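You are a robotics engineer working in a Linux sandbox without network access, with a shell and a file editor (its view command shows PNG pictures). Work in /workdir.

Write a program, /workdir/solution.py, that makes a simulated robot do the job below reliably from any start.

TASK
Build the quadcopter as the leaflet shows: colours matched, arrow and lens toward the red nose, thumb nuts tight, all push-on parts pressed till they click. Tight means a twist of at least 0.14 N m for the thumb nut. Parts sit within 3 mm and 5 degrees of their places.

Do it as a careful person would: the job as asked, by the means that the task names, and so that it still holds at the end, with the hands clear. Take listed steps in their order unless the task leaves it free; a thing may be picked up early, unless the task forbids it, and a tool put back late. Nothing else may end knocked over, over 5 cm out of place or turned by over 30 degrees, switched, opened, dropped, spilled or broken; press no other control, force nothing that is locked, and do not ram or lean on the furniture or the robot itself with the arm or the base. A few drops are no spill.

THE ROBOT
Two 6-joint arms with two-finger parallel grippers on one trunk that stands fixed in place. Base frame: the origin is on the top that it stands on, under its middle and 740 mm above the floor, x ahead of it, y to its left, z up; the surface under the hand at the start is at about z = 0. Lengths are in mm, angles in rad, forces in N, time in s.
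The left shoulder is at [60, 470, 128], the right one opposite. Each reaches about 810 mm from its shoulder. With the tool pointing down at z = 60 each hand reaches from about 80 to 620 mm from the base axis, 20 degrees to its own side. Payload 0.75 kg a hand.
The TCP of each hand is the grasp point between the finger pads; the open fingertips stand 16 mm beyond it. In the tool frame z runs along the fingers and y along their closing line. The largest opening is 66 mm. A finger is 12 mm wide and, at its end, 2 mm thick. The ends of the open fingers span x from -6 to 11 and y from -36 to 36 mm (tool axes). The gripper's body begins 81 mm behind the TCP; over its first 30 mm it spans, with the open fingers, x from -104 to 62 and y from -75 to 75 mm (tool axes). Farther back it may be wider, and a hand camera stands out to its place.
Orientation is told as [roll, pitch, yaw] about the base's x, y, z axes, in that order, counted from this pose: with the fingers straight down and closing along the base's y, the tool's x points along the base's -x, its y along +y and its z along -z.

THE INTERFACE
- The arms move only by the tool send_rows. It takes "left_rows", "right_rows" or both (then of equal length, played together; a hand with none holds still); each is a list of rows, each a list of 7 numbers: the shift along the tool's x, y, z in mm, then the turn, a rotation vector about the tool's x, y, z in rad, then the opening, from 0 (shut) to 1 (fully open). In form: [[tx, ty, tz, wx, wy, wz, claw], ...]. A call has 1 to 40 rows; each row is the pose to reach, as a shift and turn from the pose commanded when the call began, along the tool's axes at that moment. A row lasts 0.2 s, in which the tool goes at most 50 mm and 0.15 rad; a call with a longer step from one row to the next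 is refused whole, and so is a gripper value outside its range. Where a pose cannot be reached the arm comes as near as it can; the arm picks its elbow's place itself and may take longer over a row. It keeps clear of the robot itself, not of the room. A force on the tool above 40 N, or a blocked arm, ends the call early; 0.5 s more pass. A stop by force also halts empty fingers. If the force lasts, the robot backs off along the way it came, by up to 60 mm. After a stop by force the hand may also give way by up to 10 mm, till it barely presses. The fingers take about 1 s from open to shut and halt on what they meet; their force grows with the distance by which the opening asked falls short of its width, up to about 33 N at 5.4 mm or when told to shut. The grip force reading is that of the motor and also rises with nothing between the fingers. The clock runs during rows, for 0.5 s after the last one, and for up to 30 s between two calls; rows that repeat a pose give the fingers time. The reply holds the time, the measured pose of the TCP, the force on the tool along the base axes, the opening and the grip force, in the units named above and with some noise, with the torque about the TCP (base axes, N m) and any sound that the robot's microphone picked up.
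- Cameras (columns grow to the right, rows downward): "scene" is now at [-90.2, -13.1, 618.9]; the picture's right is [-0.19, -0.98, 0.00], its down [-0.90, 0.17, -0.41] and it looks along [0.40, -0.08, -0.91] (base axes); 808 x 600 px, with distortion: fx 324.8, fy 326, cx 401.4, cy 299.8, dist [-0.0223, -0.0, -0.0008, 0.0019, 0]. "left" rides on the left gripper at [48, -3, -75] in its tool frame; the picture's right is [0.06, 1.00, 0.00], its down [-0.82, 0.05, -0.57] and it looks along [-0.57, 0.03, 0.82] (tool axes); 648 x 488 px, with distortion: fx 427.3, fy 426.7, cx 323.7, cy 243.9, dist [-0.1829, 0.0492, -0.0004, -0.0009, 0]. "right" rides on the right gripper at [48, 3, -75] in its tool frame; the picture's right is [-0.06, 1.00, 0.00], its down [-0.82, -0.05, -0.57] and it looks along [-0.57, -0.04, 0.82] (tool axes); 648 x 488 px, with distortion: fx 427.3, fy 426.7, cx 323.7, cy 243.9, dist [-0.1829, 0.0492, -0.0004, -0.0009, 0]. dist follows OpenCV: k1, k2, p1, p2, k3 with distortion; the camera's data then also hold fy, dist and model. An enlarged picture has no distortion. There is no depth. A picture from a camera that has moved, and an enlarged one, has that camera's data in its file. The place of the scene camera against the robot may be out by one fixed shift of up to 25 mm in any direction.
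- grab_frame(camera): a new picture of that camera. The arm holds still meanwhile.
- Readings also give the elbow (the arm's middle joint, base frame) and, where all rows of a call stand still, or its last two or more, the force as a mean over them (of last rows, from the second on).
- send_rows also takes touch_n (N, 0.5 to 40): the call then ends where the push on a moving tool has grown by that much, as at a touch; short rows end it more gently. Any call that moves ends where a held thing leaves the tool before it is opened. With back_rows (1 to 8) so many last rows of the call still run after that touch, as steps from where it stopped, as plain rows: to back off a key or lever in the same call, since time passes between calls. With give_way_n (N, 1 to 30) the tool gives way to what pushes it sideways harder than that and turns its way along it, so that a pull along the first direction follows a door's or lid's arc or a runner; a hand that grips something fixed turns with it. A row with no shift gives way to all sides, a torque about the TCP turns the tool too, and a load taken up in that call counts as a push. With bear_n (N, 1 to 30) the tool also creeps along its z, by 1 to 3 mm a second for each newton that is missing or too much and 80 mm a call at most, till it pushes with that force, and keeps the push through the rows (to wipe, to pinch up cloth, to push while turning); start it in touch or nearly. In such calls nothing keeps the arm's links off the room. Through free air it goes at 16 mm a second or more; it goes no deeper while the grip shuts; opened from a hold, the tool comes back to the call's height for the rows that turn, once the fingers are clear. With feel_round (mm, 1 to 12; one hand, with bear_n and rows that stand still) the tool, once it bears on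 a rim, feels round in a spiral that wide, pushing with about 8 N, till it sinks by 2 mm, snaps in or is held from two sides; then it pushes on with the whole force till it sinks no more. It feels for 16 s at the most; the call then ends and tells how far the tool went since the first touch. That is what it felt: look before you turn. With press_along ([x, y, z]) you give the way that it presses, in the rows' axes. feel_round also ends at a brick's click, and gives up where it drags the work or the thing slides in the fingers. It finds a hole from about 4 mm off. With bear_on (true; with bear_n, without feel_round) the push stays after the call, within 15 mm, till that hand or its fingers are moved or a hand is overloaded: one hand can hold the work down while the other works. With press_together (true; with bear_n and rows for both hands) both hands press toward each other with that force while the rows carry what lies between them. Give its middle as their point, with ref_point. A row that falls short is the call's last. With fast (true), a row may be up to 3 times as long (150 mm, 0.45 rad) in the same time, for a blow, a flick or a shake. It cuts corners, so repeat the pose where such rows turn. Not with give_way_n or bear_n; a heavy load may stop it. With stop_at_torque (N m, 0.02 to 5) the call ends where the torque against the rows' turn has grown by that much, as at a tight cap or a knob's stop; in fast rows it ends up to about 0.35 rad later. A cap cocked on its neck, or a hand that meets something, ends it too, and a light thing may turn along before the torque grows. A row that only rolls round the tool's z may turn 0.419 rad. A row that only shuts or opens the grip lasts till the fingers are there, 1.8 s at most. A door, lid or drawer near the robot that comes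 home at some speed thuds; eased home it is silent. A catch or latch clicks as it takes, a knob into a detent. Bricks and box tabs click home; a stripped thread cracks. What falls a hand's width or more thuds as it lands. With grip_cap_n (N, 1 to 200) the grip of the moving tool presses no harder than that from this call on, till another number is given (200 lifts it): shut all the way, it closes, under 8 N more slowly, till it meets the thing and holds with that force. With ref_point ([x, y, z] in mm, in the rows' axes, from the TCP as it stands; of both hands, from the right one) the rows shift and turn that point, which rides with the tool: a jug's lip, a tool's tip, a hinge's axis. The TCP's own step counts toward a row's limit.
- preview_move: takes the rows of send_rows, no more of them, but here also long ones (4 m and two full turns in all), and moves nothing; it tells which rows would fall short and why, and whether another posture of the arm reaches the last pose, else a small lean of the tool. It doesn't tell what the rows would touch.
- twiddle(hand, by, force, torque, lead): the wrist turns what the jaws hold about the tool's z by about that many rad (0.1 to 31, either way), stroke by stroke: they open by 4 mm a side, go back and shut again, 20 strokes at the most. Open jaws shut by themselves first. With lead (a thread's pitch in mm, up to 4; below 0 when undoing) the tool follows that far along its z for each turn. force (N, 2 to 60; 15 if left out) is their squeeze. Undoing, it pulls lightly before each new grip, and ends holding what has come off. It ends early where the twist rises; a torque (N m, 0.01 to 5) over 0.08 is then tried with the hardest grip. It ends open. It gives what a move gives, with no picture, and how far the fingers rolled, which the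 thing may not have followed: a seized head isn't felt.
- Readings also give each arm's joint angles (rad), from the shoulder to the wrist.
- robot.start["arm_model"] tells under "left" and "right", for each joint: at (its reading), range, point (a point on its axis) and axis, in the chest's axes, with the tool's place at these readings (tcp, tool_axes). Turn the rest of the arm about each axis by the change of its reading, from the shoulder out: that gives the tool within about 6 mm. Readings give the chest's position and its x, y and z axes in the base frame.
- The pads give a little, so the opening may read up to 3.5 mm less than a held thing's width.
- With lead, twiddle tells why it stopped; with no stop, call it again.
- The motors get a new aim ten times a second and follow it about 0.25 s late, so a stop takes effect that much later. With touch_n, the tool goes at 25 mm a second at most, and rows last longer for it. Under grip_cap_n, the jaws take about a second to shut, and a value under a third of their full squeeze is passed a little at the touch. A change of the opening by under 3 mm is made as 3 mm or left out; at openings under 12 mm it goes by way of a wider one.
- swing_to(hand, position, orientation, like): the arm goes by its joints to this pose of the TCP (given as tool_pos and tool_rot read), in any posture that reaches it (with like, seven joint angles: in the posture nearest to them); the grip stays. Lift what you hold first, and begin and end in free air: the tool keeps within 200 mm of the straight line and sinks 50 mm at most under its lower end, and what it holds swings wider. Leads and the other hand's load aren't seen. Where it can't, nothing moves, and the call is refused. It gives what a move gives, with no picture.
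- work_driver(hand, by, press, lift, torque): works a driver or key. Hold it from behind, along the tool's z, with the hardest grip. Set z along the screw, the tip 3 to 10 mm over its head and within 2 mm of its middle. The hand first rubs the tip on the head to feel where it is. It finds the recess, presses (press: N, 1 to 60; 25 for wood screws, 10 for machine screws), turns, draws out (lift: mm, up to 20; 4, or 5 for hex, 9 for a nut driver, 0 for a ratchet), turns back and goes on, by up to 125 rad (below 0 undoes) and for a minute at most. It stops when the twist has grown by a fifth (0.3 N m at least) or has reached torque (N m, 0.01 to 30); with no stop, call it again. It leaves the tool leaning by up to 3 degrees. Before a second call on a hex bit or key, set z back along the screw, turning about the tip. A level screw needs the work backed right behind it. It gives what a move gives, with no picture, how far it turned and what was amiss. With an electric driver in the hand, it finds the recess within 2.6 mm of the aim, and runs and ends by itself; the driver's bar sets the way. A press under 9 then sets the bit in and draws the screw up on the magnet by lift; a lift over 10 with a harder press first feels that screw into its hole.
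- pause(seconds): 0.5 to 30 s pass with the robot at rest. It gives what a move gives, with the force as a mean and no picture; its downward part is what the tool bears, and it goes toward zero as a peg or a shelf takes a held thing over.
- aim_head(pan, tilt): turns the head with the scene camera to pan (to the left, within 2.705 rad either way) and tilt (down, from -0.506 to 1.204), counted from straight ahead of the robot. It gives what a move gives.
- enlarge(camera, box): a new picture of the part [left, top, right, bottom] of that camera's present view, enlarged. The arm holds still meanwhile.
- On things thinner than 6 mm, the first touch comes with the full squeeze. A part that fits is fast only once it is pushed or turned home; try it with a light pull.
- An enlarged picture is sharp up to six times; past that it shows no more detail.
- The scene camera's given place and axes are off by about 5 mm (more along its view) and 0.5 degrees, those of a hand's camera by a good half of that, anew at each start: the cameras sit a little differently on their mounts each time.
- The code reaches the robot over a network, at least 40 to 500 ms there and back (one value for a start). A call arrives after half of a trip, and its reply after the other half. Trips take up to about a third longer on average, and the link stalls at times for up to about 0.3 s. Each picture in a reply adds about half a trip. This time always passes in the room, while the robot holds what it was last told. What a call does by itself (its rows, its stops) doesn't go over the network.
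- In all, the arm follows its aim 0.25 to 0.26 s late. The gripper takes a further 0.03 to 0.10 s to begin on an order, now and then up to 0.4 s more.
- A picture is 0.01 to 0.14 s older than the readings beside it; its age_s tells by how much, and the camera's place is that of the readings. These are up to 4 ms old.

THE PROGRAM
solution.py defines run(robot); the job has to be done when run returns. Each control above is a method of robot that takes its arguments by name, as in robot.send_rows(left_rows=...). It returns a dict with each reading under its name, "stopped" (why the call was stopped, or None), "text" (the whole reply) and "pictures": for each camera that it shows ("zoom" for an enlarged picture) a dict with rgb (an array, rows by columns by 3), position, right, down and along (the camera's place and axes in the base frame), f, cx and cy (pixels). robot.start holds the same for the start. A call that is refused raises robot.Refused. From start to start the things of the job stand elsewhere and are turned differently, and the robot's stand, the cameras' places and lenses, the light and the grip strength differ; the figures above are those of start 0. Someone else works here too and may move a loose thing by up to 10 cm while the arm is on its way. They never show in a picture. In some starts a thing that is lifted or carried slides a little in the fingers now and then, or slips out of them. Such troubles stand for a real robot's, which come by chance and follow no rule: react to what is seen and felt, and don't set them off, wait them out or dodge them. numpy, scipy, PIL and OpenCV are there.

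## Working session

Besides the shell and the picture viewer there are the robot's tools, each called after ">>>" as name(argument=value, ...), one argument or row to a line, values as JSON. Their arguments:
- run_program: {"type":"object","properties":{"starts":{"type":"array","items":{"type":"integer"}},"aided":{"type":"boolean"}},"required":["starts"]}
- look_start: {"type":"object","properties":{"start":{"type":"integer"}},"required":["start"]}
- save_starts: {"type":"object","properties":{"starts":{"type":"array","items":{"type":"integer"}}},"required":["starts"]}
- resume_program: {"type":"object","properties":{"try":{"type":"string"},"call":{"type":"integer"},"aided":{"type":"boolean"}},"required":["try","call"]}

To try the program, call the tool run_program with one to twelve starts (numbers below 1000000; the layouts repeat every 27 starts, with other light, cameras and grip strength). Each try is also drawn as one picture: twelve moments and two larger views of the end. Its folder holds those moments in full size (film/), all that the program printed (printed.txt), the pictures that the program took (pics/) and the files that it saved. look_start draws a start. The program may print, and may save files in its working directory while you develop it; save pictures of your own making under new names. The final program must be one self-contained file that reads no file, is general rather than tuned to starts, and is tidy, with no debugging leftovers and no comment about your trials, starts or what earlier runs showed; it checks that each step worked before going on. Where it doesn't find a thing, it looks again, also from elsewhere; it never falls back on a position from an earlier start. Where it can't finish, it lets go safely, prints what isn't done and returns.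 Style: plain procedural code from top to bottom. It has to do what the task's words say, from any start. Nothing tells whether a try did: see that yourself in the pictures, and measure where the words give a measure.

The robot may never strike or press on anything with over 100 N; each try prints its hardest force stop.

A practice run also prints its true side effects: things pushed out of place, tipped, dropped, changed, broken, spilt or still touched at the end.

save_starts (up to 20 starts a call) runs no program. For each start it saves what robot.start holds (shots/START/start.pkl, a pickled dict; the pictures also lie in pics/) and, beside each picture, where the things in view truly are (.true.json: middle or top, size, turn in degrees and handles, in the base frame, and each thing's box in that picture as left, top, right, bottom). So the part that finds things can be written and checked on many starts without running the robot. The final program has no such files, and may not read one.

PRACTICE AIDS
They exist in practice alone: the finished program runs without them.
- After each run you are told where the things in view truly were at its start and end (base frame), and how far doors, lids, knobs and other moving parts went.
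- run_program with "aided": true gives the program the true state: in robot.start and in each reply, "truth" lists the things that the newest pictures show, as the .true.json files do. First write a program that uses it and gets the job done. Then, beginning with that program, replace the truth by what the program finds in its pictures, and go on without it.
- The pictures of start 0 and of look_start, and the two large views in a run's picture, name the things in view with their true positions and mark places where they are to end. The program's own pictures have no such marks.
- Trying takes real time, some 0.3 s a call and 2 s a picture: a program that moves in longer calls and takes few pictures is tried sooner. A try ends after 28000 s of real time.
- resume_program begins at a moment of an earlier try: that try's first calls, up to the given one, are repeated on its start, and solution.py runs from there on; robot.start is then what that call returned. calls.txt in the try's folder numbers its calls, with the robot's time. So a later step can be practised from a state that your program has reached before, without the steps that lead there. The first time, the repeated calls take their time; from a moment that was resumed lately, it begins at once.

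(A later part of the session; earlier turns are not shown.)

```bash
cd /workdir/dev; ls; cat mk.sh; cat x20.py; wc -l src.py; sed -n 1,420p src.py
```

```text
ba.pkl
ba.py
bun.py
bun1.py
bun2.py
cal.pkl
cal1.py
cal2.py
cal3.py
d0000_x.jpg
dbg.py
det1.py
det2.py
ds.py
e1.py
e10.py
e11.py
e12.py
e2.py
e20.py
e21.py
e22.py
e3.py
e4.py
e5.py
e6.py
e7.py
e8.py
e9.py
ed.py
fing.py
fr.py
fr2.py
fr3.py
ini.py
kin1.py
lay.py
lf.py
lg.sh
mk.sh
mont.py
off.py
old
pm.py
poses.pkl
ps.py
ps2.py
pv1.py
pv2.py
pv3.py
pv4.py
pv5.py
rep.py
rests.py
rg.sh
sm.sh
src.py
stats.py
sv1.py
sv2.py
sv3.py
t1.py
t2.py
t3.py
t50.py
t51.py
t52.py
t53.py
t54.py
t55.py
t60.py
t61.py
t62.py
t63.py
t64.py
v.py
x0.py
x1.py
x10.py
x10b.py
x11.py
x11b.py
x12.py
x12b.py
x13.py
x13b.py
x14.py
x14b.py
x15.py
x15b.py
x16.py
x16b.py
x17.py
x17b.py
x2.py
x20.py
x21.py
x22.py
x23.py
x24.py
x25.py
x3.py
x4.py
x5.py
x6.py
x7.py
x8.py
x8b.py
x9.py
x9b.py
xlib.py
#!/bin/bash
# dev build: mk.sh main.py [resume checkpoint]
cd /workdir/dev
cat src.py dbg.py > ../solution.py
echo "RESUME = '$2'" >> ../solution.py
cat $1 >> ../solution.py
cat >> ../solution.py <<'E2'
_run = run
def run(robot):
    try: _run(robot)
    except Exception as e:
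        import traceback; say(traceback.format_exc()); print('EXCEPTION', repr(e)[:200])
E2
python -m py_compile ../solution.py && rm -rf ../__pycache__
def run(robot):
    robot = Proxy(robot)
    if RESUME:
        w = restore(robot, RESUME)
        if 'setback' in RESUME:
            try: recover(w)
            except Setback as e: say('SETBACK in first recover', e); recover(w)
    else:
        w = new_world(robot)
    build(w)
    finish(w)
2273 src.py
"""Builds the quadcopter of the leaflet with two arms, guided by the hand cameras.

Poses are 4 x 4 matrices, lengths are in mm. Every part is modelled as a few convex solids whose
outlines are fitted to the pictures; the same fits teach how far the arms lie off their readings.
"""
from functools import cache
from itertools import product

import cv2
import numpy as np
from scipy.ndimage import gaussian_filter1d
from scipy.spatial import ConvexHull
from scipy.spatial.transform import Rotation

PI = np.pi
UP = np.array([0.0, 0.0, 1.0])
HANDS = ("left", "right")
inv = np.linalg.inv
norm = np.linalg.norm


# ---------------------------------------------------------------- poses

def shift(x, y=0.0, z=0.0):
    pose = np.eye(4)
    pose[:3, 3] = x if np.ndim(x) else (x, y, z)
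    return pose


def turn(x, y=0.0, z=0.0):
    pose = np.eye(4)
    pose[:3, :3] = cv2.Rodrigues(np.array(x if np.ndim(x) else (x, y, z), float))[0]
    return pose


def turn_of(pose):
    return Rotation.from_matrix(pose[:3, :3]).as_rotvec()


def apply(pose, points):
    return np.asarray(points, float) @ pose[:3, :3].T + pose[:3, 3]


def nudged(pose, step):
    """The pose shifted by step[:3] and turned about its own origin by step[3:], in base axes."""
    out = turn(step[3:]) @ pose
    out[:3, 3] = pose[:3, 3] + step[:3]
    return out


def gap(pose, goal):
    """The step that nudges pose into goal."""
    return np.r_[goal[:3, 3] - pose[:3, 3], turn_of(goal @ inv(pose))]


def yaw_of(pose):
    return np.arctan2(pose[1, 0] - pose[0, 1], pose[0, 0] + pose[1, 1])


def wrapped(angle, period=2 * PI):
    return (angle + period / 2) % period - period / 2


def unit(vectors):
    return vectors / np.maximum(norm(vectors, axis=-1, keepdims=True), 1e-9)


def level(vector):
    return unit(vector * (1, 1, 0))


# ---------------------------------------------------------------- shapes

def solid(points, colour):
    """A convex solid: its corners, face planes and edges (two ends and two face normals each)."""
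    points = np.array(points, float)
    hull = ConvexHull(points)
    planes, face = np.unique(np.round(hull.equations, 4) + 0.0, axis=0, return_inverse=True)
    edges = [np.r_[points[tri[k - 1]], points[tri[k - 2]], hull.equations[i, :3], hull.equations[j, :3]]
             for i, tri in enumerate(hull.simplices) for k, j in enumerate(hull.neighbors[i])
             if j > i and face[i] != face[j]]
    middle = (points.min(0) + points.max(0)) / 2
    return dict(points=points, planes=planes, edges=np.array(edges), colour=colour,
                middle=middle, radius=norm(points - middle, axis=1).max())


def depth_in(solids, points):
    """How deep the deepest of the points lies in the solids; negative: about how far outside."""
    return max(-(points @ s["planes"][:, :3].T + s["planes"][:, 3]).max(1).min() for s in solids)


def block(x0, x1, y0, y1, z0, z1, bevel=0.0):
    low, high = np.array([x0, y0, z0], float), np.array([x1, y1, z1], float)
    signs = np.array([(i, j, k) for i in (-1, 1) for j in (-1, 1) for k in (-1, 1)])
    return np.vstack([(low + high) / 2 + signs * ((high - low) / 2 - bevel * (1 - axis)) for axis in np.eye(3)])


def lathe(profile, x=0.0, y=0.0, sides=20):
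    angles = np.arange(sides) * 2 * PI / sides
    return np.array([(x + r * np.cos(a), y + r * np.sin(a), z) for r, z in profile for a in angles])


def drum(r, z0, z1, x=0.0, y=0.0, bevel=0.0):
    return lathe([(r - bevel, z0), (r, z0 + bevel), (r, z1 - bevel), (r - bevel, z1)], x, y)


def slab(corners, z0, z1):
    return np.array([(x, s * y, z) for x, y in corners for s in (-1, 1) for z in (z0, z1)])


# ---------------------------------------------------------------- colours

MAT_RGB = np.array([126.0, 150.0, 123.0])
# hue and its tolerance (degrees), range of saturation, range of brightness
HUES = dict(orange=(-33, 20, 0.11, 1, 25, 300), red=(-2, 15, 0.15, 1, 25, 300), yellow=(-70, 22, 0.11, 1, 40, 300),
            purple=(64, 30, 0.07, 1, 20, 300), blue=(122, 25, 0.10, 1, 20, 300), green=(-146, 25, 0.15, 1, 20, 300),
            mat=(-130, 32, 0.045, 0.16, 45, 300), black=(0, 999, -1, 0.12, -50, 78), grey=(0, 75, -1, 0.12, 60, 300),
            white=(0, 999, -1, 0.07, 150, 300))
DARK = ["black", "finger"]
# bright metal mirrors the mat but where it faces up, so its looks change on a part that lies on its side
ON_ITS_SIDE = dict(steel="top", side="top", top="steel", boss="steel", hole="vague")


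def ramp(value, width):
    return np.clip(0.5 + value / width, 0, 1)


def likeness(rgb, colour, paling=0.0):
    """How well (0 to 1) white-balanced pixels match a named colour, which may have paled by a share."""
    hue, tolerance, sat_low, sat_high, dim, bright = HUES[colour]
    total = rgb.sum(-1)
    u, v = (rgb[..., 0] - rgb[..., 1]) / (total + 30), (rgb[..., 2] - rgb[..., 1]) / (total + 30)
    sat = np.hypot(u, v)
    like = ramp(tolerance - np.abs(wrapped(np.degrees(np.arctan2(v, u)) - hue, 360)), 12)
    if colour == "grey":
        like = ramp(u + v + 0.06, 0.05)
    return (like * ramp(sat - sat_low * (1 - paling), 0.04) * ramp(sat_high - sat, 0.04)
            * ramp(total / 3 - dim, 24) * ramp(bright - total / 3, 24))


def white_balance(rgb):
    """Gains that bring the mat in a picture to its usual colour."""
    pixels = rgb[::4, ::4].reshape(-1, 3)
    red, green, blue = pixels.T
    mat = pixels[(green > 60) & (green > 1.03 * red) & (green < 1.45 * red) & (green > 1.07 * blue) & (green < 1.6 * blue)]
    return (MAT_RGB / np.median(mat, 0) if len(mat) > 200 else np.ones(3)).astype(np.float32)


# ---------------------------------------------------------------- seeing

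def picture(raw):
    """A camera picture with its lens data."""
    rgb = raw["rgb"].astype(np.float32)
    return dict(rgb=rgb, f=raw["f"], fy=raw.get("fy", raw["f"]), cx=raw["cx"], cy=raw["cy"],
                dist=np.array(raw.get("dist", np.zeros(5)), float), gain=white_balance(rgb))


def to_pixels(pic, rays):
    """Pixel positions of rays given as (x / z, y / z) in the camera's frame."""
    x, y = rays[..., 0], rays[..., 1]
    k1, k2, p1, p2, _ = pic["dist"]
    r2 = x * x + y * y
    radial = 1 + r2 * (k1 + r2 * k2)
    return np.stack([pic["cx"] + pic["f"] * (x * radial + 2 * p1 * x * y + p2 * (r2 + 2 * x * x)),
                     pic["cy"] + pic["fy"] * (y * radial + 2 * p2 * x * y + p1 * (r2 + 2 * y * y))], -1)


def to_rays(pic, pixels):
    lens = np.array([[pic["f"], 0, pic["cx"]], [0, pic["fy"], pic["cy"]], [0, 0, 1]])
    return cv2.undistortPoints(np.array(pixels, float).reshape(-1, 1, 2), lens, pic["dist"]).reshape(-1, 2)


def in_frame(pic, pixels, margin):
    rows, cols = pic["rgb"].shape[:2]
    return ((pixels > margin) & (pixels < (cols - 1 - margin, rows - 1 - margin))).all(-1)


def first_hits(things, rays):
    """Depth and running number of the first solid on each ray, and how squarely it is met.

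    The things are pairs of solids and their pose in the camera's frame.
    """
    depth, which, facing = np.full(len(rays), np.inf), np.full(len(rays), -1), np.ones(len(rays))
    rays, number = np.c_[rays, np.ones(len(rays))], 0
    square = (rays * rays).sum(1)
    for solids, pose in things:
        eye, ways = inv(pose)[:3, 3], rays @ pose[:3, :3]
        for s in solids:
            to_middle = s["middle"] - eye
            near = np.flatnonzero(to_middle @ to_middle - (ways @ to_middle) ** 2 / square < s["radius"] ** 2)
            if len(near):
                slope = ways[near] @ s["planes"][:, :3].T
                t = -(s["planes"][:, :3] @ eye + s["planes"][:, 3]) / np.where(slope == 0, 1e-12, slope)
                entries, leave = np.where(slope < 0, t, 0), np.where(slope < 0, np.inf, t).min(1)
                enter = entries.max(1)
                hit = (enter < leave) & (enter < depth[near])
                depth[near[hit]], which[near[hit]] = enter[hit], number
                facing[near[hit]] = -slope[hit, entries[hit].argmax(1)]
            number += 1
    return depth, which, facing / np.sqrt(square)


def outline(pic, solids, pose, others=(), step=5.0):
    """Visible points on the solids' outlines, about step pixels apart; poses are in the camera's frame."""
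    eye = inv(pose)[:3, 3]
    edges = np.vstack([s["edges"] for s in solids])
    owner = np.repeat(np.arange(len(solids)), [len(s["edges"]) for s in solids])
    sight = edges[:, :3] - eye
    rim = ((sight * edges[:, 6:9]).sum(1) > 0) != ((sight * edges[:, 9:]).sum(1) > 0)
    a, b = apply(pose, edges[:, :3]), apply(pose, edges[:, 3:6])
    rim &= (a[:, 2] > 8) & (b[:, 2] > 8)
    edges, owner, a, b = edges[rim], owner[rim], a[rim], b[rim]
    along = b[:, :2] / b[:, 2:] - a[:, :2] / a[:, 2:]
    length = np.minimum(norm(along, axis=1) * pic["f"], 1500)
    ends = np.cumsum(length)
    marks = np.arange(step / 2, length.sum(), step)
    i = np.searchsorted(ends, marks)
    points = edges[i, 3:6] + (edges[i, :3] - edges[i, 3:6]) * ((ends[i] - marks) / length[i])[:, None]
    seen = apply(pose, points)
    rays, owner = seen[:, :2] / seen[:, 2:], owner[i]
    normals = unit(along[i, ::-1] * (1, -1))
    centres = apply(pose, [s["points"].mean(0) for s in solids])[owner]
    outward = (normals * (seen[:, 2:] * rays - centres[:, :2] + rays * (centres[:, 2:] - seen[:, 2:]))).sum(1)
    normals *= np.sign(outward)[:, None]
    keep = in_frame(pic, to_pixels(pic, rays), 4) & (norm(rays, axis=1) < 1.3)
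    points, rays, normals, owner, depth = points[keep], rays[keep], normals[keep], owner[keep], seen[keep, 2]
    things = [(solids, pose), *others]
    colours = np.array([s["colour"] for group, _ in things for s in group] + ["mat"])
    hit_depth, hit, facing = (column.reshape(3, -1) for column in
                              first_hits(things, np.vstack([rays + normals * d / pic["f"] for d in (-0.7, 2.0, -3.5)])))
    inner, outer = colours[hit[:2]]
    keep = (hit[0] == owner) & (inner != outer) & (hit_depth[1] > depth * (1 - 8 / pic["f"]) - 1)
    keep &= (inner != "vague") & (inner != "side") & (outer != "vague") & ~(np.isin(inner, DARK) & np.isin(outer, DARK))
    return dict(points=points[keep], rays=rays[keep], normals=normals[keep], inner=inner[keep], outer=outer[keep],
                mirroring=ramp(0.33 - facing[2, keep], 0.2))


def edge_candidates(pic, rim, reach):
    """Up to four likely edges across each outline point: their offsets in pixels and their merits."""
    offsets = np.arange(-reach - 4, reach + 5)
    line = rim["rays"][:, None] + rim["normals"][:, None] * offsets[:, None] / pic["f"]
    sideways = rim["normals"][:, None, ::-1] * (1, -1) / pic["f"]
    profile = 0
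    for k in (-1.2, 0, 1.2):
        pixels = to_pixels(pic, line + k * sideways).astype(np.float32)
        profile = profile + cv2.remap(pic["rgb"], pixels, None, cv2.INTER_CUBIC, borderMode=cv2.BORDER_REPLICATE) / 3
    slope = norm(gaussian_filter1d(profile, 0.9, axis=1, order=1), axis=2)
    inner, outer = np.ones((2, *slope.shape))
    for colour in set(rim["inner"]) & set(HUES):
        rows = rim["inner"] == colour
        like = likeness(profile[rows] * pic["gain"], colour, 0.5 * rim["mirroring"][rows, None])
        inner[rows] = np.maximum(0.08 + 0.92 * like, 0.8 * rim["mirroring"][rows, None])
        shade = likeness(profile[rows] * pic["gain"], "mat") if colour == "black" else 0
        outer[rows] = 1 - 0.92 * like * (1 - shade)
    for colour in set(rim["outer"]) & set(HUES):
        rows = rim["outer"] == colour
        like = likeness(profile[rows] * pic["gain"], colour)
        outer[rows] *= 0.4 + 0.6 * like
        inner[rows] *= 1 - 0.6 * like * (rim["inner"][rows, None] != "steel")
    before, here, after = slope[:, 3:-5], slope[:, 4:-4], slope[:, 5:-3]
    merit = ((here >= before) & (here > after)) * here ** 2 / (here ** 2 + 6.0 ** 2)
    merit = merit * np.maximum(inner[:, 1:-7], inner[:, 2:-6]) * np.maximum(outer[:, 7:-1], outer[:, 6:-2])
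    merit *= np.sqrt(here / np.maximum(cv2.dilate(here, np.ones((1, 9))), 1e-6))
    place = offsets[4:-4] + np.clip((after - before) / (2 * (2 * here - before - after) + 1e-6), -0.5, 0.5)
    best = np.argsort(-merit, axis=1)[:, :4]
    return np.take_along_axis(place, best, 1), np.take_along_axis(merit, best, 1)


def edge_slopes(view, pose, points, normals, focal):
    """The outline points' rays, their pixels per mm, and how a nudge of the pose moves them across their edges."""
    seen = apply(view @ pose, points)
    rays, scale = seen[:, :2] / seen[:, 2:], focal / seen[:, 2]
    pull = (np.c_[normals, -(normals * rays).sum(1)] * scale[:, None]) @ view[:3, :3]
    return rays, scale, np.c_[pull, np.cross(points @ pose[:3, :3].T, pull)]


def fit(pics, camera, solids, pose, spread, others=(), reaches=(14, 6, 3), axes=None, prior=None):
    """Moves pose till the solids' outlines lie on the pictures' edges.

    spread tells how far (mm, rad, along axes) the pose may be from prior. Returns the pose, the share of
    the outline that was found, the number of outline points and the information matrix of the pictures.
    """
    prior = pose if prior is None else prior
    basis = np.kron(np.eye(2), np.eye(3) if axes is None else axes[:3, :3])
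    stiffness = basis @ np.diag(1 / np.square(spread)) @ basis.T
    view = inv(camera)
    others = [(group, view @ place) for group, place in others]
    for reach in reaches:
        columns = []
        for pic in pics:
            rim = outline(pic, solids, view @ pose, others, 7.0 if reach > 6 else 4.0)
            if len(rim["rays"]):
                columns.append((rim["points"], rim["rays"], rim["normals"], np.full(len(rim["rays"]), pic["f"]),
                                np.isin(rim["inner"], list(HUES)), *edge_candidates(pic, rim, reach)))
        if sum(len(c[0]) for c in columns) < 8:
            return pose, 0.0, 0, np.zeros((6, 6))
        points, rays, normals, focal, coloured, places, merits = (np.concatenate(c) for c in zip(*columns))
        for width in np.geomspace(reach * 0.7, max(reach * 0.2, 0.8), 5):
            now, scale, slopes = edge_slopes(view, pose, points, normals, focal)
            misses = places - (((now - rays) * normals).sum(1) * focal)[:, None]
            weights = merits / (1 + misses ** 2 / (width ** 2 + (0.12 * scale[:, None]) ** 2)) ** 2
            best = weights.argmax(1)[:, None]
            miss, found = np.take_along_axis(misses, best, 1)[:, 0], np.take_along_axis(weights, best, 1)[:, 0]
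            weight = found / (0.16 + (0.08 * scale) ** 2 + 0.1 * width ** 2) * min(1, 60 / len(points))
            information = slopes.T * weight @ slopes
            pose = nudged(pose, np.linalg.solve(information + stiffness,
                                                slopes.T * weight @ miss + stiffness @ gap(pose, prior)))
    return pose, float(np.average(np.minimum(found * 2, 1), weights=0.2 + coloured)), len(found), information


# ---------------------------------------------------------------- the arms

SHOULDER = dict(left=np.array([60.0, 470.0, 128.0]), right=np.array([60.0, -470.0, 128.0]))
UPPER_ARM, FOREARM, WRIST_TO_TCP = np.array([59.55, 0.0, 300.0]), 300.0, 200.0
FINGERS_DOWN = np.diag([-1.0, 1.0, -1.0, 1.0])
JOINT_AXES = np.array([UP, (0, 1, 0), (0, 1, 0), UP, (0, 1, 0), UP])
JOINT_LOW = np.array([-3.05, -1.81, 0.04, -3.05, -1.83, -3.05])
JOINT_HIGH = np.array([3.05, 1.22, 3.10, 3.05, 2.19, 3.05])


def links(hand, joints):
    """The frames after each of the six joints, and then the tool's."""
    offsets = (SHOULDER[hand], (0, 0, 0), UPPER_ARM, FOREARM * UP, (0, 0, 0), (0, 0, 0))
    frames = [np.eye(4)]
    for offset, axis, angle in zip(offsets, JOINT_AXES, joints):
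        frames.append(frames[-1] @ shift(offset) @ turn(axis * angle))
    return frames[1:] + [frames[-1] @ shift(0, 0, WRIST_TO_TCP)]


def jacobian(hand, joints):
    frames = links(hand, joints)
    axes = np.array([frame[:3, :3] @ axis for frame, axis in zip(frames, JOINT_AXES)])
    return np.c_[np.cross(axes, [frames[6][:3, 3] - frame[:3, 3] for frame in frames[:6]]), axes].T


def joints_for(hand, tool):
    """The joint angles (elbow up) that put the tool there; the arm stretched out if it is too far."""
    x, y, z = tool[:3, 3] - WRIST_TO_TCP * tool[:3, 2] - SHOULDER[hand]
    upper, span = norm(UPPER_ARM), norm((x, y, z))
    bend = np.arccos(np.clip((span ** 2 - upper ** 2 - FOREARM ** 2) / (2 * upper * FOREARM), -1, 1))
    lean = np.arctan2(np.hypot(x, y), z) - np.arctan2(FOREARM * np.sin(bend), upper + FOREARM * np.cos(bend))
    waist, crank = np.arctan2(y, x), np.arctan2(UPPER_ARM[0], UPPER_ARM[2])
    w = (turn(0, 0, waist) @ turn(0, lean + bend, 0)).T @ tool
    return np.array([waist, lean - crank, bend + crank, np.arctan2(w[1, 2], w[0, 2]),
                     np.arccos(np.clip(w[2, 2], -1, 1)), np.arctan2(w[2, 1], -w[2, 0])])


def lever(offset):
    """Carries a small shift and turn over to a point at this offset."""
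    matrix = np.eye(6)
    matrix[:3, 3:] = np.cross(offset, np.eye(3))
    return matrix


def weight_levers(hand, joints):
    """The levers (in 100 mm) by which the hand's weight turns each joint."""
    return -(lever(-120 * links(hand, joints)[6][:3, 2]) @ jacobian(hand, joints))[2] / 100


# ---------------------------------------------------------------- the parts

STUD_CIRCLE, MOTOR_REACH, DECK_TOP = 48.0, 62.0, 21.0
CORNERS = [turn(0, 0, PI / 4 + k * PI / 2) for k in range(4)]
TRAYS = dict(controller=0.0, canopy=0.0, battery=-50.0, camera=47.0, antenna=-85.0)
CORNER_COLOURS = ("purple", "orange", "purple", "orange")
FINGER = [(9.25, -0.06, 15.75), (9.25, 1.49, 15.75), (-0.78, -0.06, 15.75), (-0.78, 1.49, 15.75),
          (19.5, 5.7, -40.8), (19.5, 29.7, -40.8), (-28.7, 7.75, -60.8), (-28.7, 60, -60.8)]


def lobe(x0, x1, r, z0, z1):
    angles = np.arange(4) * PI / 6
    return slab([(x0, r), *zip(x1 + r * np.cos(angles), r * np.sin(angles))], z0, z1)


def rounded(x0, x1, y, corner, z0, z1):
    return slab([(x + side * corner * a, y - corner * b) for x, side in ((x0, 1), (x1, -1))
                 for a, b in ((0, 1), (0.3, 0.3), (1, 0))], z0, z1)


def fingers(opening, colour="finger"):
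    return [solid([(x, side * (opening / 2 + y), z) for x, y, z in FINGER], colour) for side in (-1, 1)]


def body_shape(_):
    shape = [(slab([(29.8, 14), (14, 29.8), (-29.8, 14), (-14, 29.8)], 2.75, 8), "black"),
             (slab([(30.5, 12.8), (61.9, 12.8), (81.7, 0.01)], 3.5, 7.4), "red"), (drum(15, 0, 2.75), "vague")]
    for corner, colour in zip(CORNERS, CORNER_COLOURS):
        shape += [(apply(corner, points), name) for points, name in (
            (lobe(20, STUD_CIRCLE, 14, 3, 7.6), "black"),
            (block(33, 55, 9.4, 12.45, 8, 12, 0.6), colour), (block(33, 55, -12.45, -9.4, 8, 12, 0.6), colour),
            (lathe([(2.5, 8), (2.5, 27.8), (1.7, 28.8)], STUD_CIRCLE), "steel"))]
    return shape


def arm_shape(colour):
    x = MOTOR_REACH
    return [(block(-10, x, -9.05, 9.05, 0, 9.05, 0.5), colour), (drum(14.2, 0, 9.05, x, 0, 0.5), colour),
            (drum(4.7, -8, 0, x + 6, 0, 0.5), colour), (drum(11, 9.05, 13.1, x), "vague"),
            (drum(12.95, 13.1, 28.2, x, 0, 1.05), "black"), (lathe([(2.5, 28.2), (2.5, 34.5), (1.5, 36.2)], x), "steel"),
            (drum(3.08, 9.05, 9.07), "hole"), (block(20, x - 11, -2.6, 2.6, 9.05, 10.2), "vague")]


def deck_shape(_):
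    shape = []
    for z0, z1, colour in ((3.6, 3.85, "grey"), (0, 3.6, "side")):
        shape += [(rounded(-74, 60, 22, 6, z0, z1), colour), (block(-22, 22, -28, 28, z0, z1), colour),
                  (lobe(50, 85, 10, z0, z1) * (-1, 1, 1), colour)]
        shape += [(apply(corner, lobe(20, STUD_CIRCLE, 10, z0, z1)), colour) for corner in CORNERS]
    shape += [(apply(corner, drum(3.12, 3.85, 4, STUD_CIRCLE)), "hole") for corner in CORNERS]
    for kind, length, width, top in (("controller", 17.9, 17.9, 8), ("camera", 12.9, 12.9, 8), ("battery", 22.9, 17.9, 14)):
        for k, (out, half) in enumerate([(length, width - 2.5), (width, length)] * 2):
            wall = shift(TRAYS[kind]) @ turn(0, 0, k * PI / 2)
            shape += [(apply(wall, block(out - 1.5, out, -half, half, 3.85, top - 0.05)), "side"),
                      (apply(wall, block(out - 1.5, out, -half, half, top - 0.05, top)), "top")]
    return shape + [(lathe([(2.5, 3.85), (2.5, 10.6), (1.3, 12.4)], TRAYS["antenna"]), "yellow")]


def nut_shape(_):
    return [(drum(7, 0.04, 2.98), "side"), (drum(9.75, 3, 13), "steel"), (drum(9.63, 13, 13.02), "top"),
            (drum(2.9, 13.02, 13.04), "hole"), (drum(9.63, 2.98, 3), "top"), (drum(6.8, 0.02, 0.04), "boss"),
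```

```bash
cd /workdir/dev; sed -n 420,800p src.py
```

```text
            (drum(2.9, 13.02, 13.04), "hole"), (drum(9.63, 2.98, 3), "top"), (drum(6.8, 0.02, 0.04), "boss"),
            (drum(2.9, 0, 0.02), "hole")]


def controller_shape(_):
    return [(block(-15, 15, -15, 15, 0, 8.8, 1), "black"), (block(-15, 15, -15, 15, 8.8, 13.2, 0.5), "green"),
            (slab([(12, 0.01), (2, 8.1)], 13.2, 13.3), "white"), (slab([(-8, 3), (2, 3)], 13.2, 13.3), "white")]


def canopy_shape(_):
    return [(np.vstack([rounded(-half, half, half, 3, z0, z1)
                        for half, z0, z1 in ((21, 0, 15.5), (17.6, 21, 21), (10.25, 24.2, 24.2))]), "yellow")]


def battery_shape(_):
    return [(block(-20, 20, -15, 15, 0, 26, 2), "blue")]


def camera_shape(_):
    lens = lathe([(6.4, 10), (6.4, 17.7), (4.8, 19.2)])
    return [(block(-10, 10, -10, 10, 0, 22, 1.2), "red"), (apply(shift(0, 0, 14) @ turn(0, PI / 2, 0), lens), "black")]


def antenna_shape(_):
    return [(drum(7.93, 0, 8.9, bevel=0.5), "black"), (drum(7.93, 8.9, 15.9, bevel=1.2), "black"),
            (drum(2.1, 15.9, 36.3), "black"), (drum(6.83, 36.3, 46, bevel=1.1), "black")]


def propeller_shape(colour):
    twist = turn(0.36 if colour == "orange" else -0.36, 0, 0)
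    blade = apply(shift(0, 0, 5.6) @ twist, slab([(6, 1.85), (14, 6.45), (27, 7.9), (41, 6.25), (50, 2.5)], -0.5, 0.5))
    hub = lathe([(7.45, 0), (7.45, 10.85), (6.9, 14.3), (4.75, 16.9), (0.5, 17.75)])
    return [(hub, colour), (blade, colour), (blade * (-1, -1, 1), colour)]


SHAPES = dict(body=body_shape, arm=arm_shape, deck=deck_shape, nut=nut_shape, controller=controller_shape,
              canopy=canopy_shape, battery=battery_shape, camera=camera_shape, antenna=antenna_shape,
              propeller=propeller_shape)
# kind, the colour that it is looked for by, how many there are
KIT = [("body", "red", 1), ("arm", "orange", 2), ("arm", "purple", 2), ("deck", "grey", 1), ("nut", "top", 4),
       ("controller", "green", 1), ("canopy", "yellow", 1), ("battery", "blue", 1), ("camera", "red", 1),
       ("antenna", "black", 1), ("propeller", "orange", 2), ("propeller", "purple", 2)]
# the turn about its z after which a part looks the same, where that is not a full one
SYMMETRY = dict(nut=0, antenna=0, canopy=PI / 2, battery=PI, propeller=PI)
# the directions in a part's frame that may point down as it rests on the table: as laid out, and after a fall
LAID_OUT = dict(arm=[(-0.1, 0, -1)], antenna=[(0, 0, -1), (1, 0, 0.035)])
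TIPPED = dict(arm=[(-0.07, 1, 0.07), (-0.07, -1, 0.07), (-0.04, 0.64, -0.77), (-0.04, -0.64, -0.77)],
              nut=[(1, 0, 0), (0, 0, 1)], propeller=[(0, 1, 0.08)],
              camera=[(-1, 0, 0), (0, 1, 0), (0, -1, 0), (0, 0, 1), (0.65, 0, -0.76)])


def resting(solids, down):
    """The pose of a part that lies on the table with this direction down and its middle over the origin."""
    x, y, z = unit(np.array(down, float))
    tilt = turn(np.arccos(-z) * unit(np.array([-y, x + 1e-6, 0])))
    points = apply(tilt, np.vstack([s["points"] for s in solids]))
    return shift(-(points.min(0) + points.max(0)) * (0.5, 0.5, 0) - UP * points[:, 2].min()) @ tilt


def name_of(part):
    return (part["colour"] + " ") * (part["kind"] in ("arm", "propeller")) + part["kind"]


def middle_of(part):
    return apply(part["pose"], part["middle"])


def top_of(part):
    return max(s["points"][:, 2].max() for s in part["solids"])


def bulk(solids):
    points = np.vstack([s["points"] for s in solids])
    middle = (points.min(0) + points.max(0)) / 2
    return dict(solids=solids, middle=middle, radius=norm(points - middle, axis=1).max())


def new_part(kind, colour):
    solids = [solid(points, name) for points, name in SHAPES[kind](colour)]
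    rests = [resting(solids, down) for down in LAID_OUT.get(kind, [-UP])]
    return dict(kind=kind, colour=colour, rests=rests, rest=rests[-1], place="table", pose=None, merit=0.0, failed=[],
                last=np.array([250.0, 0, 0]), sought=False, **bulk(solids))


# ---------------------------------------------------------------- searching a picture

def silhouette(things, lens, size):
    """Paints solids, given by their corners and their rank; gives the running number of the solid at each pixel, or -1."""
    canvas = np.full(size, -1, np.int16)
    for number, (points, _) in sorted(enumerate(things), key=lambda thing: thing[1][1]):
        cv2.fillConvexPoly(canvas, cv2.convexHull(np.round(lens(points) * 16).astype(np.int32)), number, cv2.LINE_8, 4)
    return canvas


def hidden_pixels(pic, things):
    """Where in the picture the things, given in the camera's frame, block the view."""
    mask = np.zeros(pic["rgb"].shape[:2], np.float32)
    rows, cols = np.mgrid[0:mask.shape[0]:4, 0:mask.shape[1]:4]
    hit = first_hits(things, to_rays(pic, np.c_[cols.ravel(), rows.ravel()]))[1] >= 0
    mask[::4, ::4] = hit.reshape(rows.shape)
    return cv2.dilate(mask, np.ones((11, 11)))


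def colour_maps(rgb, colours):
    """For each colour, how well the pixels agree with it, from -1 to 1."""
    mat, dark = likeness(rgb, "mat"), likeness(rgb, "black")
    plain = dict(black=dark * (1 - mat), hole=dark, vague=0.5 + 0 * mat, side=0.7 - 0.4 * mat, steel=0.7 - 0.4 * mat)
    return {c: 2 * (plain[c] if c in plain else likeness(rgb, c) if c in HUES else 1 - mat).astype(np.float32) - 1
            for c in colours}


def scan(shot, part, poses, reach):
    """Tries the poses, each shifted by up to reach mm; gives (score, pose) pairs, the best first."""
    pic, camera = shot["pics"][0], shot["camera"]
    centres = np.array([apply(pose, part["middle"]) for pose in poses])
    centre = centres.mean(0)
    along = unit(centre - camera[:3, 3])
    right = unit(np.cross(camera[:3, 1], along))
    view = shift(camera[:3, 3])
    view[:3, :3] = np.c_[right, np.cross(along, right), along]
    distance = norm(centre - camera[:3, 3])
    grain = max(part["radius"] / 22, 0.7 * distance / pic["f"])
    half = int((1.15 * part["radius"] + norm(centres - centre, axis=1).max()) / grain) + 4
    slack = int(reach / grain) + 1
    rows, cols = np.mgrid[-half - slack:half + slack + 1, -half - slack:half + slack + 1] * grain
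    rays = np.dstack([cols, rows, distance + 0 * rows]) @ (camera[:3, :3].T @ view[:3, :3]).T
    rays = np.clip(rays[..., :2] / np.maximum(rays[..., 2:], 1), -1.3, 1.3)
    pixels = to_pixels(pic, rays).astype(np.float32)
    rgb = cv2.remap(pic["rgb"], pixels, None, cv2.INTER_LINEAR) * pic["gain"]
    known = 1 - cv2.remap(shot["hidden"], pixels, None, cv2.INTER_LINEAR, borderValue=1)
    colours = [s["colour"] for s in part["solids"]]
    maps = {c: m * known for c, m in colour_maps(rgb, {*colours, *ON_ITS_SIDE.values(), "mat"}).items()}
    to_view, results = inv(view), []

    def lens(points):
        seen = apply(to_view, points)
        return seen[:, :2] / seen[:, 2:] * distance / grain + half

    for pose in poses:
        placed, on_its_side = [apply(pose, s["points"]) for s in part["solids"]], abs(pose[2, 2]) < 0.5
        canvas = silhouette([(p, -p.mean(0) @ along if on_its_side else p[:, 2].max()) for p in placed], lens, (2 * half + 1,) * 2)
        inside = (canvas >= 0).astype(np.float32)
        names = [ON_ITS_SIDE.get(c, c) for c in colours] if on_its_side else colours
        masks = {c: np.isin(canvas, [i for i, name in enumerate(names) if name == c]).astype(np.float32) for c in set(names)}
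        masks["mat"] = cv2.dilate(inside, np.ones((7, 7))) - inside
        weights = {c: np.sqrt(m.sum()) * (c != "vague") for c, m in masks.items()}
        score = sum(cv2.matchTemplate(maps[c], masks[c], cv2.TM_CCORR) / weight
                    for c, weight in weights.items() if weight) / sum(weights.values())
        row, col = np.unravel_index(score.argmax(), score.shape)
        ray = view[:3, :3] @ ((col - slack) * grain, (row - slack) * grain, distance)
        moved = camera[:3, 3] + ray * (centre[2] - camera[2, 3]) / ray[2] - centre
        results.append((float(score.max()), shift(moved) @ pose))
    return sorted(results, key=lambda result: -result[0])


def all_turns(part, spot, rest):
    """The part resting over the spot, turned every way that looks different."""
    period = SYMMETRY.get(part["kind"], 2 * PI) if rest[2, 2] ** 2 > 0.8 else 2 * PI
    return [shift(spot[0], spot[1]) @ turn(0, 0, yaw) @ rest for yaw in np.arange(0, period + 0.01, PI / 12)[:-1 if period else 1]]


def blobs(shot, colour):
    """Patches of a colour that lie on the mat: their places on the table and their areas."""
    pic, camera = shot["pics"][0], shot["camera"]
    small = cv2.resize(pic["rgb"], None, fx=0.5, fy=0.5, interpolation=cv2.INTER_AREA) * pic["gain"]
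    free = shot["hidden"][::2, ::2] == 0
    if "mat" not in shot:
        shot["mat"] = (likeness(small, "mat") > 0.5) & free
    mask = ((colour_maps(small, [colour])[colour] > 0) & free).astype(np.uint8)
    count, labels, stats, middles = cv2.connectedComponentsWithStats(cv2.morphologyEx(mask, cv2.MORPH_CLOSE, np.ones((3, 3))))
    found = []
    for k in np.flatnonzero(stats[1:, 4] > 5) + 1:
        ray = np.r_[to_rays(pic, middles[k] * 2 + 0.5)[0], 1]
        way = camera[:3, :3] @ ray
        depth = (12 - camera[2, 3]) / min(way[2], -0.01)
        spot, area = camera[:3, 3] + way * depth, stats[k, 4] * (2 * depth / pic["f"]) ** 2
        if -60 < spot[0] < 760 and abs(spot[1]) < 760 and 50 < area < 15000:
            blob = (labels == k).astype(np.uint8)
            around = (cv2.dilate(blob, np.ones((3, 3)), iterations=int(4 * pic["f"] / depth) + 1) > blob) & free
            if shot["mat"][around].sum() > 0.25 * around.sum():
                found.append((spot, area))
    return found


# the area in mm2 that a part shows of the colour it is looked for by
AREAS = dict(body=(300, 1800), arm=(250, 3000), deck=(1500, 15000), nut=(50, 700), controller=(200, 1600),
             canopy=(500, 4000), battery=(400, 3500), camera=(150, 1400), antenna=(80, 1200), propeller=(200, 2200))


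def sightings(shot, part):
    """Everything in the picture that looks like the part: (score, pose) pairs, the best first."""
    low, high = AREAS[part["kind"]]
    found = []
    for spot, area in blobs(shot, part["colour"]):
        if low < area < high:
            anchor = apply(part["rest"], (52, 0, 0)) * (1, 1, 0) if part["kind"] == "body" else np.zeros(3)
            poses = [pose for rest in part["rests"] if rest[2, 2] > -0.5 for pose in all_turns(part, spot, shift(-anchor) @ rest)]
            found.append(scan(shot, part, poses, 0.5 * part["radius"] + 4)[0])
    found.sort(key=lambda result: -result[0])
    return [(score, pose) for k, (score, pose) in enumerate(found)
            if all(norm(apply(pose, part["middle"]) - apply(other, part["middle"])) > 15 for _, other in found[:k])]


# ---------------------------------------------------------------- the map

# An arm's error terms, with their usual values and spreads: six joint offsets, the sag of four joints,
# the fingers' place on the wrist, the stand's place, and a remainder that holds near one posture only.
ERROR_USUAL = np.r_[0, 0.003, 0, 0, 0, 0, 0, 0.001, 0.02, 0, -0.6, 0, -0.4, 0, 0, 0, 0, 1.3, 0, 0, np.zeros(6)]
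ERROR_SPREAD = np.r_[0.012, 0.008, 0.006, 0.035, 0.028, 0.02, 0.001, 0.001, 0.04, 0.005,
                     0.4, 0.3, 1.2, 0.003, 0.003, 5, 2.5, 1.2, 0.003, 0.007, [0.6] * 3, [0.003] * 3]
TERMS = dict(left=np.arange(26), right=np.arange(26, 52))


def tool_reading(w, hand):
    pose = shift(w["reply"][hand + "_tool_pos"])
    pose[:3, :3] = Rotation.from_euler("xyz", w["reply"][hand + "_tool_rot"]).as_matrix()
    return pose @ FINGERS_DOWN


def joint_reading(w, hand):
    return joints_for(hand, tool_reading(w, hand))


def fading(w, hand, joints):
    return np.exp(-norm((joints - w["looked"][hand]) * (1, 1, 1, 1, 1, 0.3)) / 0.7)


def true_tool(w, hand, joints=None):
    """Where the tool truly is when the joints read so."""
    joints = joint_reading(w, hand) if joints is None else joints
    terms = w["error"][TERMS[hand]]
    sag = np.r_[0, terms[6:10] * weight_levers(hand, joints)[1:5], 0]
    tool = links(hand, joints + terms[:6] + sag)[6] @ nudged(np.eye(4), np.r_[terms[10:15], 0])
    stand = lever(tool[:3, 3] - SHOULDER[hand])[:, :5]
    return nudged(tool, stand @ terms[15:20] + fading(w, hand, joints) * terms[20:])


def error_slopes(hand, joints):
    """How the true tool pose changes with each error term."""
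    slopes, tool = jacobian(hand, joints), links(hand, joints)[6]
    return np.c_[slopes, (slopes * weight_levers(hand, joints))[:, 1:5], np.kron(np.eye(2), tool[:3, :3])[:, :5],
                 lever(tool[:3, 3] - SHOULDER[hand])[:, :5], np.eye(6)]


def reading_for(w, hand, tool):
    """What the arm reads when the tool is truly there."""
    reading = tool
    for _ in range(4):
        joints = joints_for(hand, reading)
        reading = tool @ inv(true_tool(w, hand, joints)) @ links(hand, joints)[6]
    return reading


def doubt(w, part, spread):
    """Loosens the map's hold on a part by this spread (mm, rad)."""
    w["cov"][part["slot"], part["slot"]] += np.square(spread)


def put_on_map(w, part, pose, spread=(50, 50, 0.15, 0.003, 0.003, 0.5)):
    """Enters a part as resting on the table about there."""
    part["rest"] = max(part["rests"], key=lambda rest: rest[2, :3] @ pose[2, :3])
    middle = apply(pose, part["middle"])
    flat = turn(0, 0, yaw_of(pose @ inv(part["rest"]))) @ part["rest"]
    part["pose"] = shift((middle - apply(flat, part["middle"])) * (1, 1, 0)) @ flat
    w["cov"][part["slot"]] = w["cov"][:, part["slot"]] = 0
    doubt(w, part, spread)
    if not is_upright(flat):
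        doubt(w, part, [0, 0, 0.5, 0.03, 0.03, 0])


def lying(w, *but):
    """The parts known to lie on the table, the drone among them."""
    return [part for part in w["parts"] if part["pose"] is not None and not any(part is other for other in but)]


def surprise(w, shot, part, seen):
    """A sighting's departure from the map, the slopes of that departure, and its covariance."""
    slopes = np.zeros((6, len(w["cov"])))
    slopes[:, part["slot"]] = np.eye(6)
    slopes[:, TERMS[shot["hand"]]] = (-lever(part["pose"][:3, 3] - shot["tool"][:3, 3])
                                      @ error_slopes(shot["hand"], shot["joints"]))
    return gap(part["pose"], seen), slopes, slopes @ w["cov"] @ slopes.T


def learn(w, shot, part, seen, information):
    """Folds a sighting into the map and the arm's error terms, unless it fits neither."""
    sight = apply(seen, part["middle"]) - shot["camera"][:3, 3]
    noise = np.diag(np.square([0.1] * 3 + [0.002 + 0.1 / part["radius"]] * 3))
    noise[:3, :3] += np.outer(sight, sight) * (0.002 + 0.1 / part["radius"]) ** 2
    miss, slopes, cov = surprise(w, shot, part, seen)
    weight = np.linalg.solve(np.eye(6) + information @ (noise + cov), information)
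    if miss @ weight @ miss > 60:
        return False
    gain = w["cov"] @ slopes.T @ weight / max(1, miss @ weight @ miss / 15)
    step = gain @ miss
    w["cov"] = w["cov"] - gain @ slopes @ w["cov"]
    w["cov"] = (w["cov"] + w["cov"].T) / 2
    w["error"] += step[:len(w["error"])]
    for other in lying(w):
        other["pose"] = nudged(other["pose"], step[other["slot"]])
    shot["tool"] = true_tool(w, shot["hand"], shot["joints"])
    shot["camera"] = shot["tool"] @ w["mount"][shot["hand"]]
    return True


# ---------------------------------------------------------------- looking

def camera_pose(raw):
    pose = shift(raw["position"])
    pose[:3, :3] = Rotation.from_matrix(np.array([raw["right"], raw["down"], raw["along"]]).T).as_matrix()
    return pose


def find_mount(w, hand, raw):
    """The camera's true place on the tool, from the fingers in its picture; None if they aren't made out."""
    given = inv(camera_pose(raw)) @ tool_reading(w, hand)
    tool, quality, _, _ = fit([picture(raw)], np.eye(4), fingers(w["reply"][hand + "_opening"], "black"), given,
                              [3, 3, 3, 0.004, 0.004, 0.004], reaches=(40, 25, 14, 6, 3))
    return inv(tool), quality


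def take_shot(w, hand, zoom_on=None, span=45.0):
    """A picture by the hand's camera and, if a point is given, an enlarged one of the span around it."""
    joints = joint_reading(w, hand)
    fade, remainder = fading(w, hand, joints), TERMS[hand][20:]
    w["error"][remainder] *= fade
    w["cov"][remainder] *= fade
    w["cov"][:, remainder] *= fade
    w["cov"][remainder, remainder] += (1.02 - fade ** 2) * ERROR_SPREAD[20:] ** 2
    w["looked"][hand] = joints
    tool = true_tool(w, hand)
    pic = picture(w["robot"].grab_frame(camera=hand)["pictures"][hand])
    jaws = fingers(w["reply"][hand + "_opening"])
    shot = dict(hand=hand, joints=joints, tool=tool, camera=tool @ w["mount"][hand], pics=[pic], jaws=jaws)
    back, held = inv(w["mount"][hand]), w["held"][hand]
    shot["hidden"] = hidden_pixels(pic, [(jaws, back)] + ([(held["solids"], back @ held["grip"])] if held else []))
    if zoom_on is not None:
        seen = apply(inv(shot["camera"]), zoom_on)
        size = np.array(pic["rgb"].shape[1::-1])
        half = size * min(0.5, span * pic["f"] / seen[2] / size[1])
        middle = np.clip(to_pixels(pic, seen[:2] / seen[2]), half, size - half)
        box = [int(edge) for edge in (*(middle - half), *(middle + half))]
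        shot["pics"].append(dict(picture(w["robot"].enlarge(camera=hand, box=box)["pictures"]["zoom"]), gain=pic["gain"]))
    return shot


def in_the_way(w, shot, part, pose):
    """The things that may hide the part at this pose or stand behind it, as (solids, pose) pairs."""
    things = [(shot["jaws"], shot["tool"])]
    held = w["held"][shot["hand"]]
    if held is not None and held is not part:
        things.append((held["solids"], shot["tool"] @ held["grip"]))
    return things + [(other["solids"], other["pose"]) for other in lying(w, part)
                     if norm(other["pose"][:2, 3] - pose[:2, 3]) < other["radius"] + part["radius"] + 40]


def in_view(shot, point, margin=15):
    seen = apply(inv(shot["camera"]), point)
    if seen[2] < 20 or norm(seen[:2]) > 1.2 * seen[2]:
        return False
    col, row = to_pixels(shot["pics"][0], seen[:2] / seen[2])
    return in_frame(shot["pics"][0], np.array([col, row]), margin) and not shot["hidden"][int(row), int(col)]


def refine(w, shot, part, pose, spread=(8, 8, 5, 0.04, 0.04, 0.12)):
    """Fits a part's outline, starting from this pose; gives the pose, the fit's quality and its information."""
    others = in_the_way(w, shot, part, pose)
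    courses = [(10, 5, 3)] + [(30, 20, 14, 8, 5, 3)] * (part is w["body"])
    found, quality, count, information = max((fit(shot["pics"][:1], shot["camera"], part["solids"], pose, spread, others, reaches)
                                              for reaches in courses), key=lambda result: result[1])
    if len(shot["pics"]) > 1:
        found, quality, count, information = fit(shot["pics"], shot["camera"], part["solids"], found, spread, others,
                                                 (6, 4), prior=pose)
    return found, quality * min(1, count / 20), information


def observe(w, shot, part, reach=0.0, least=None):
    """Checks that a part lies where the map has it, give or take reach mm, and improves the map by it."""
    pose = part["pose"]
    if reach:
        score, pose = scan(shot, part, [pose], reach)[0]
```

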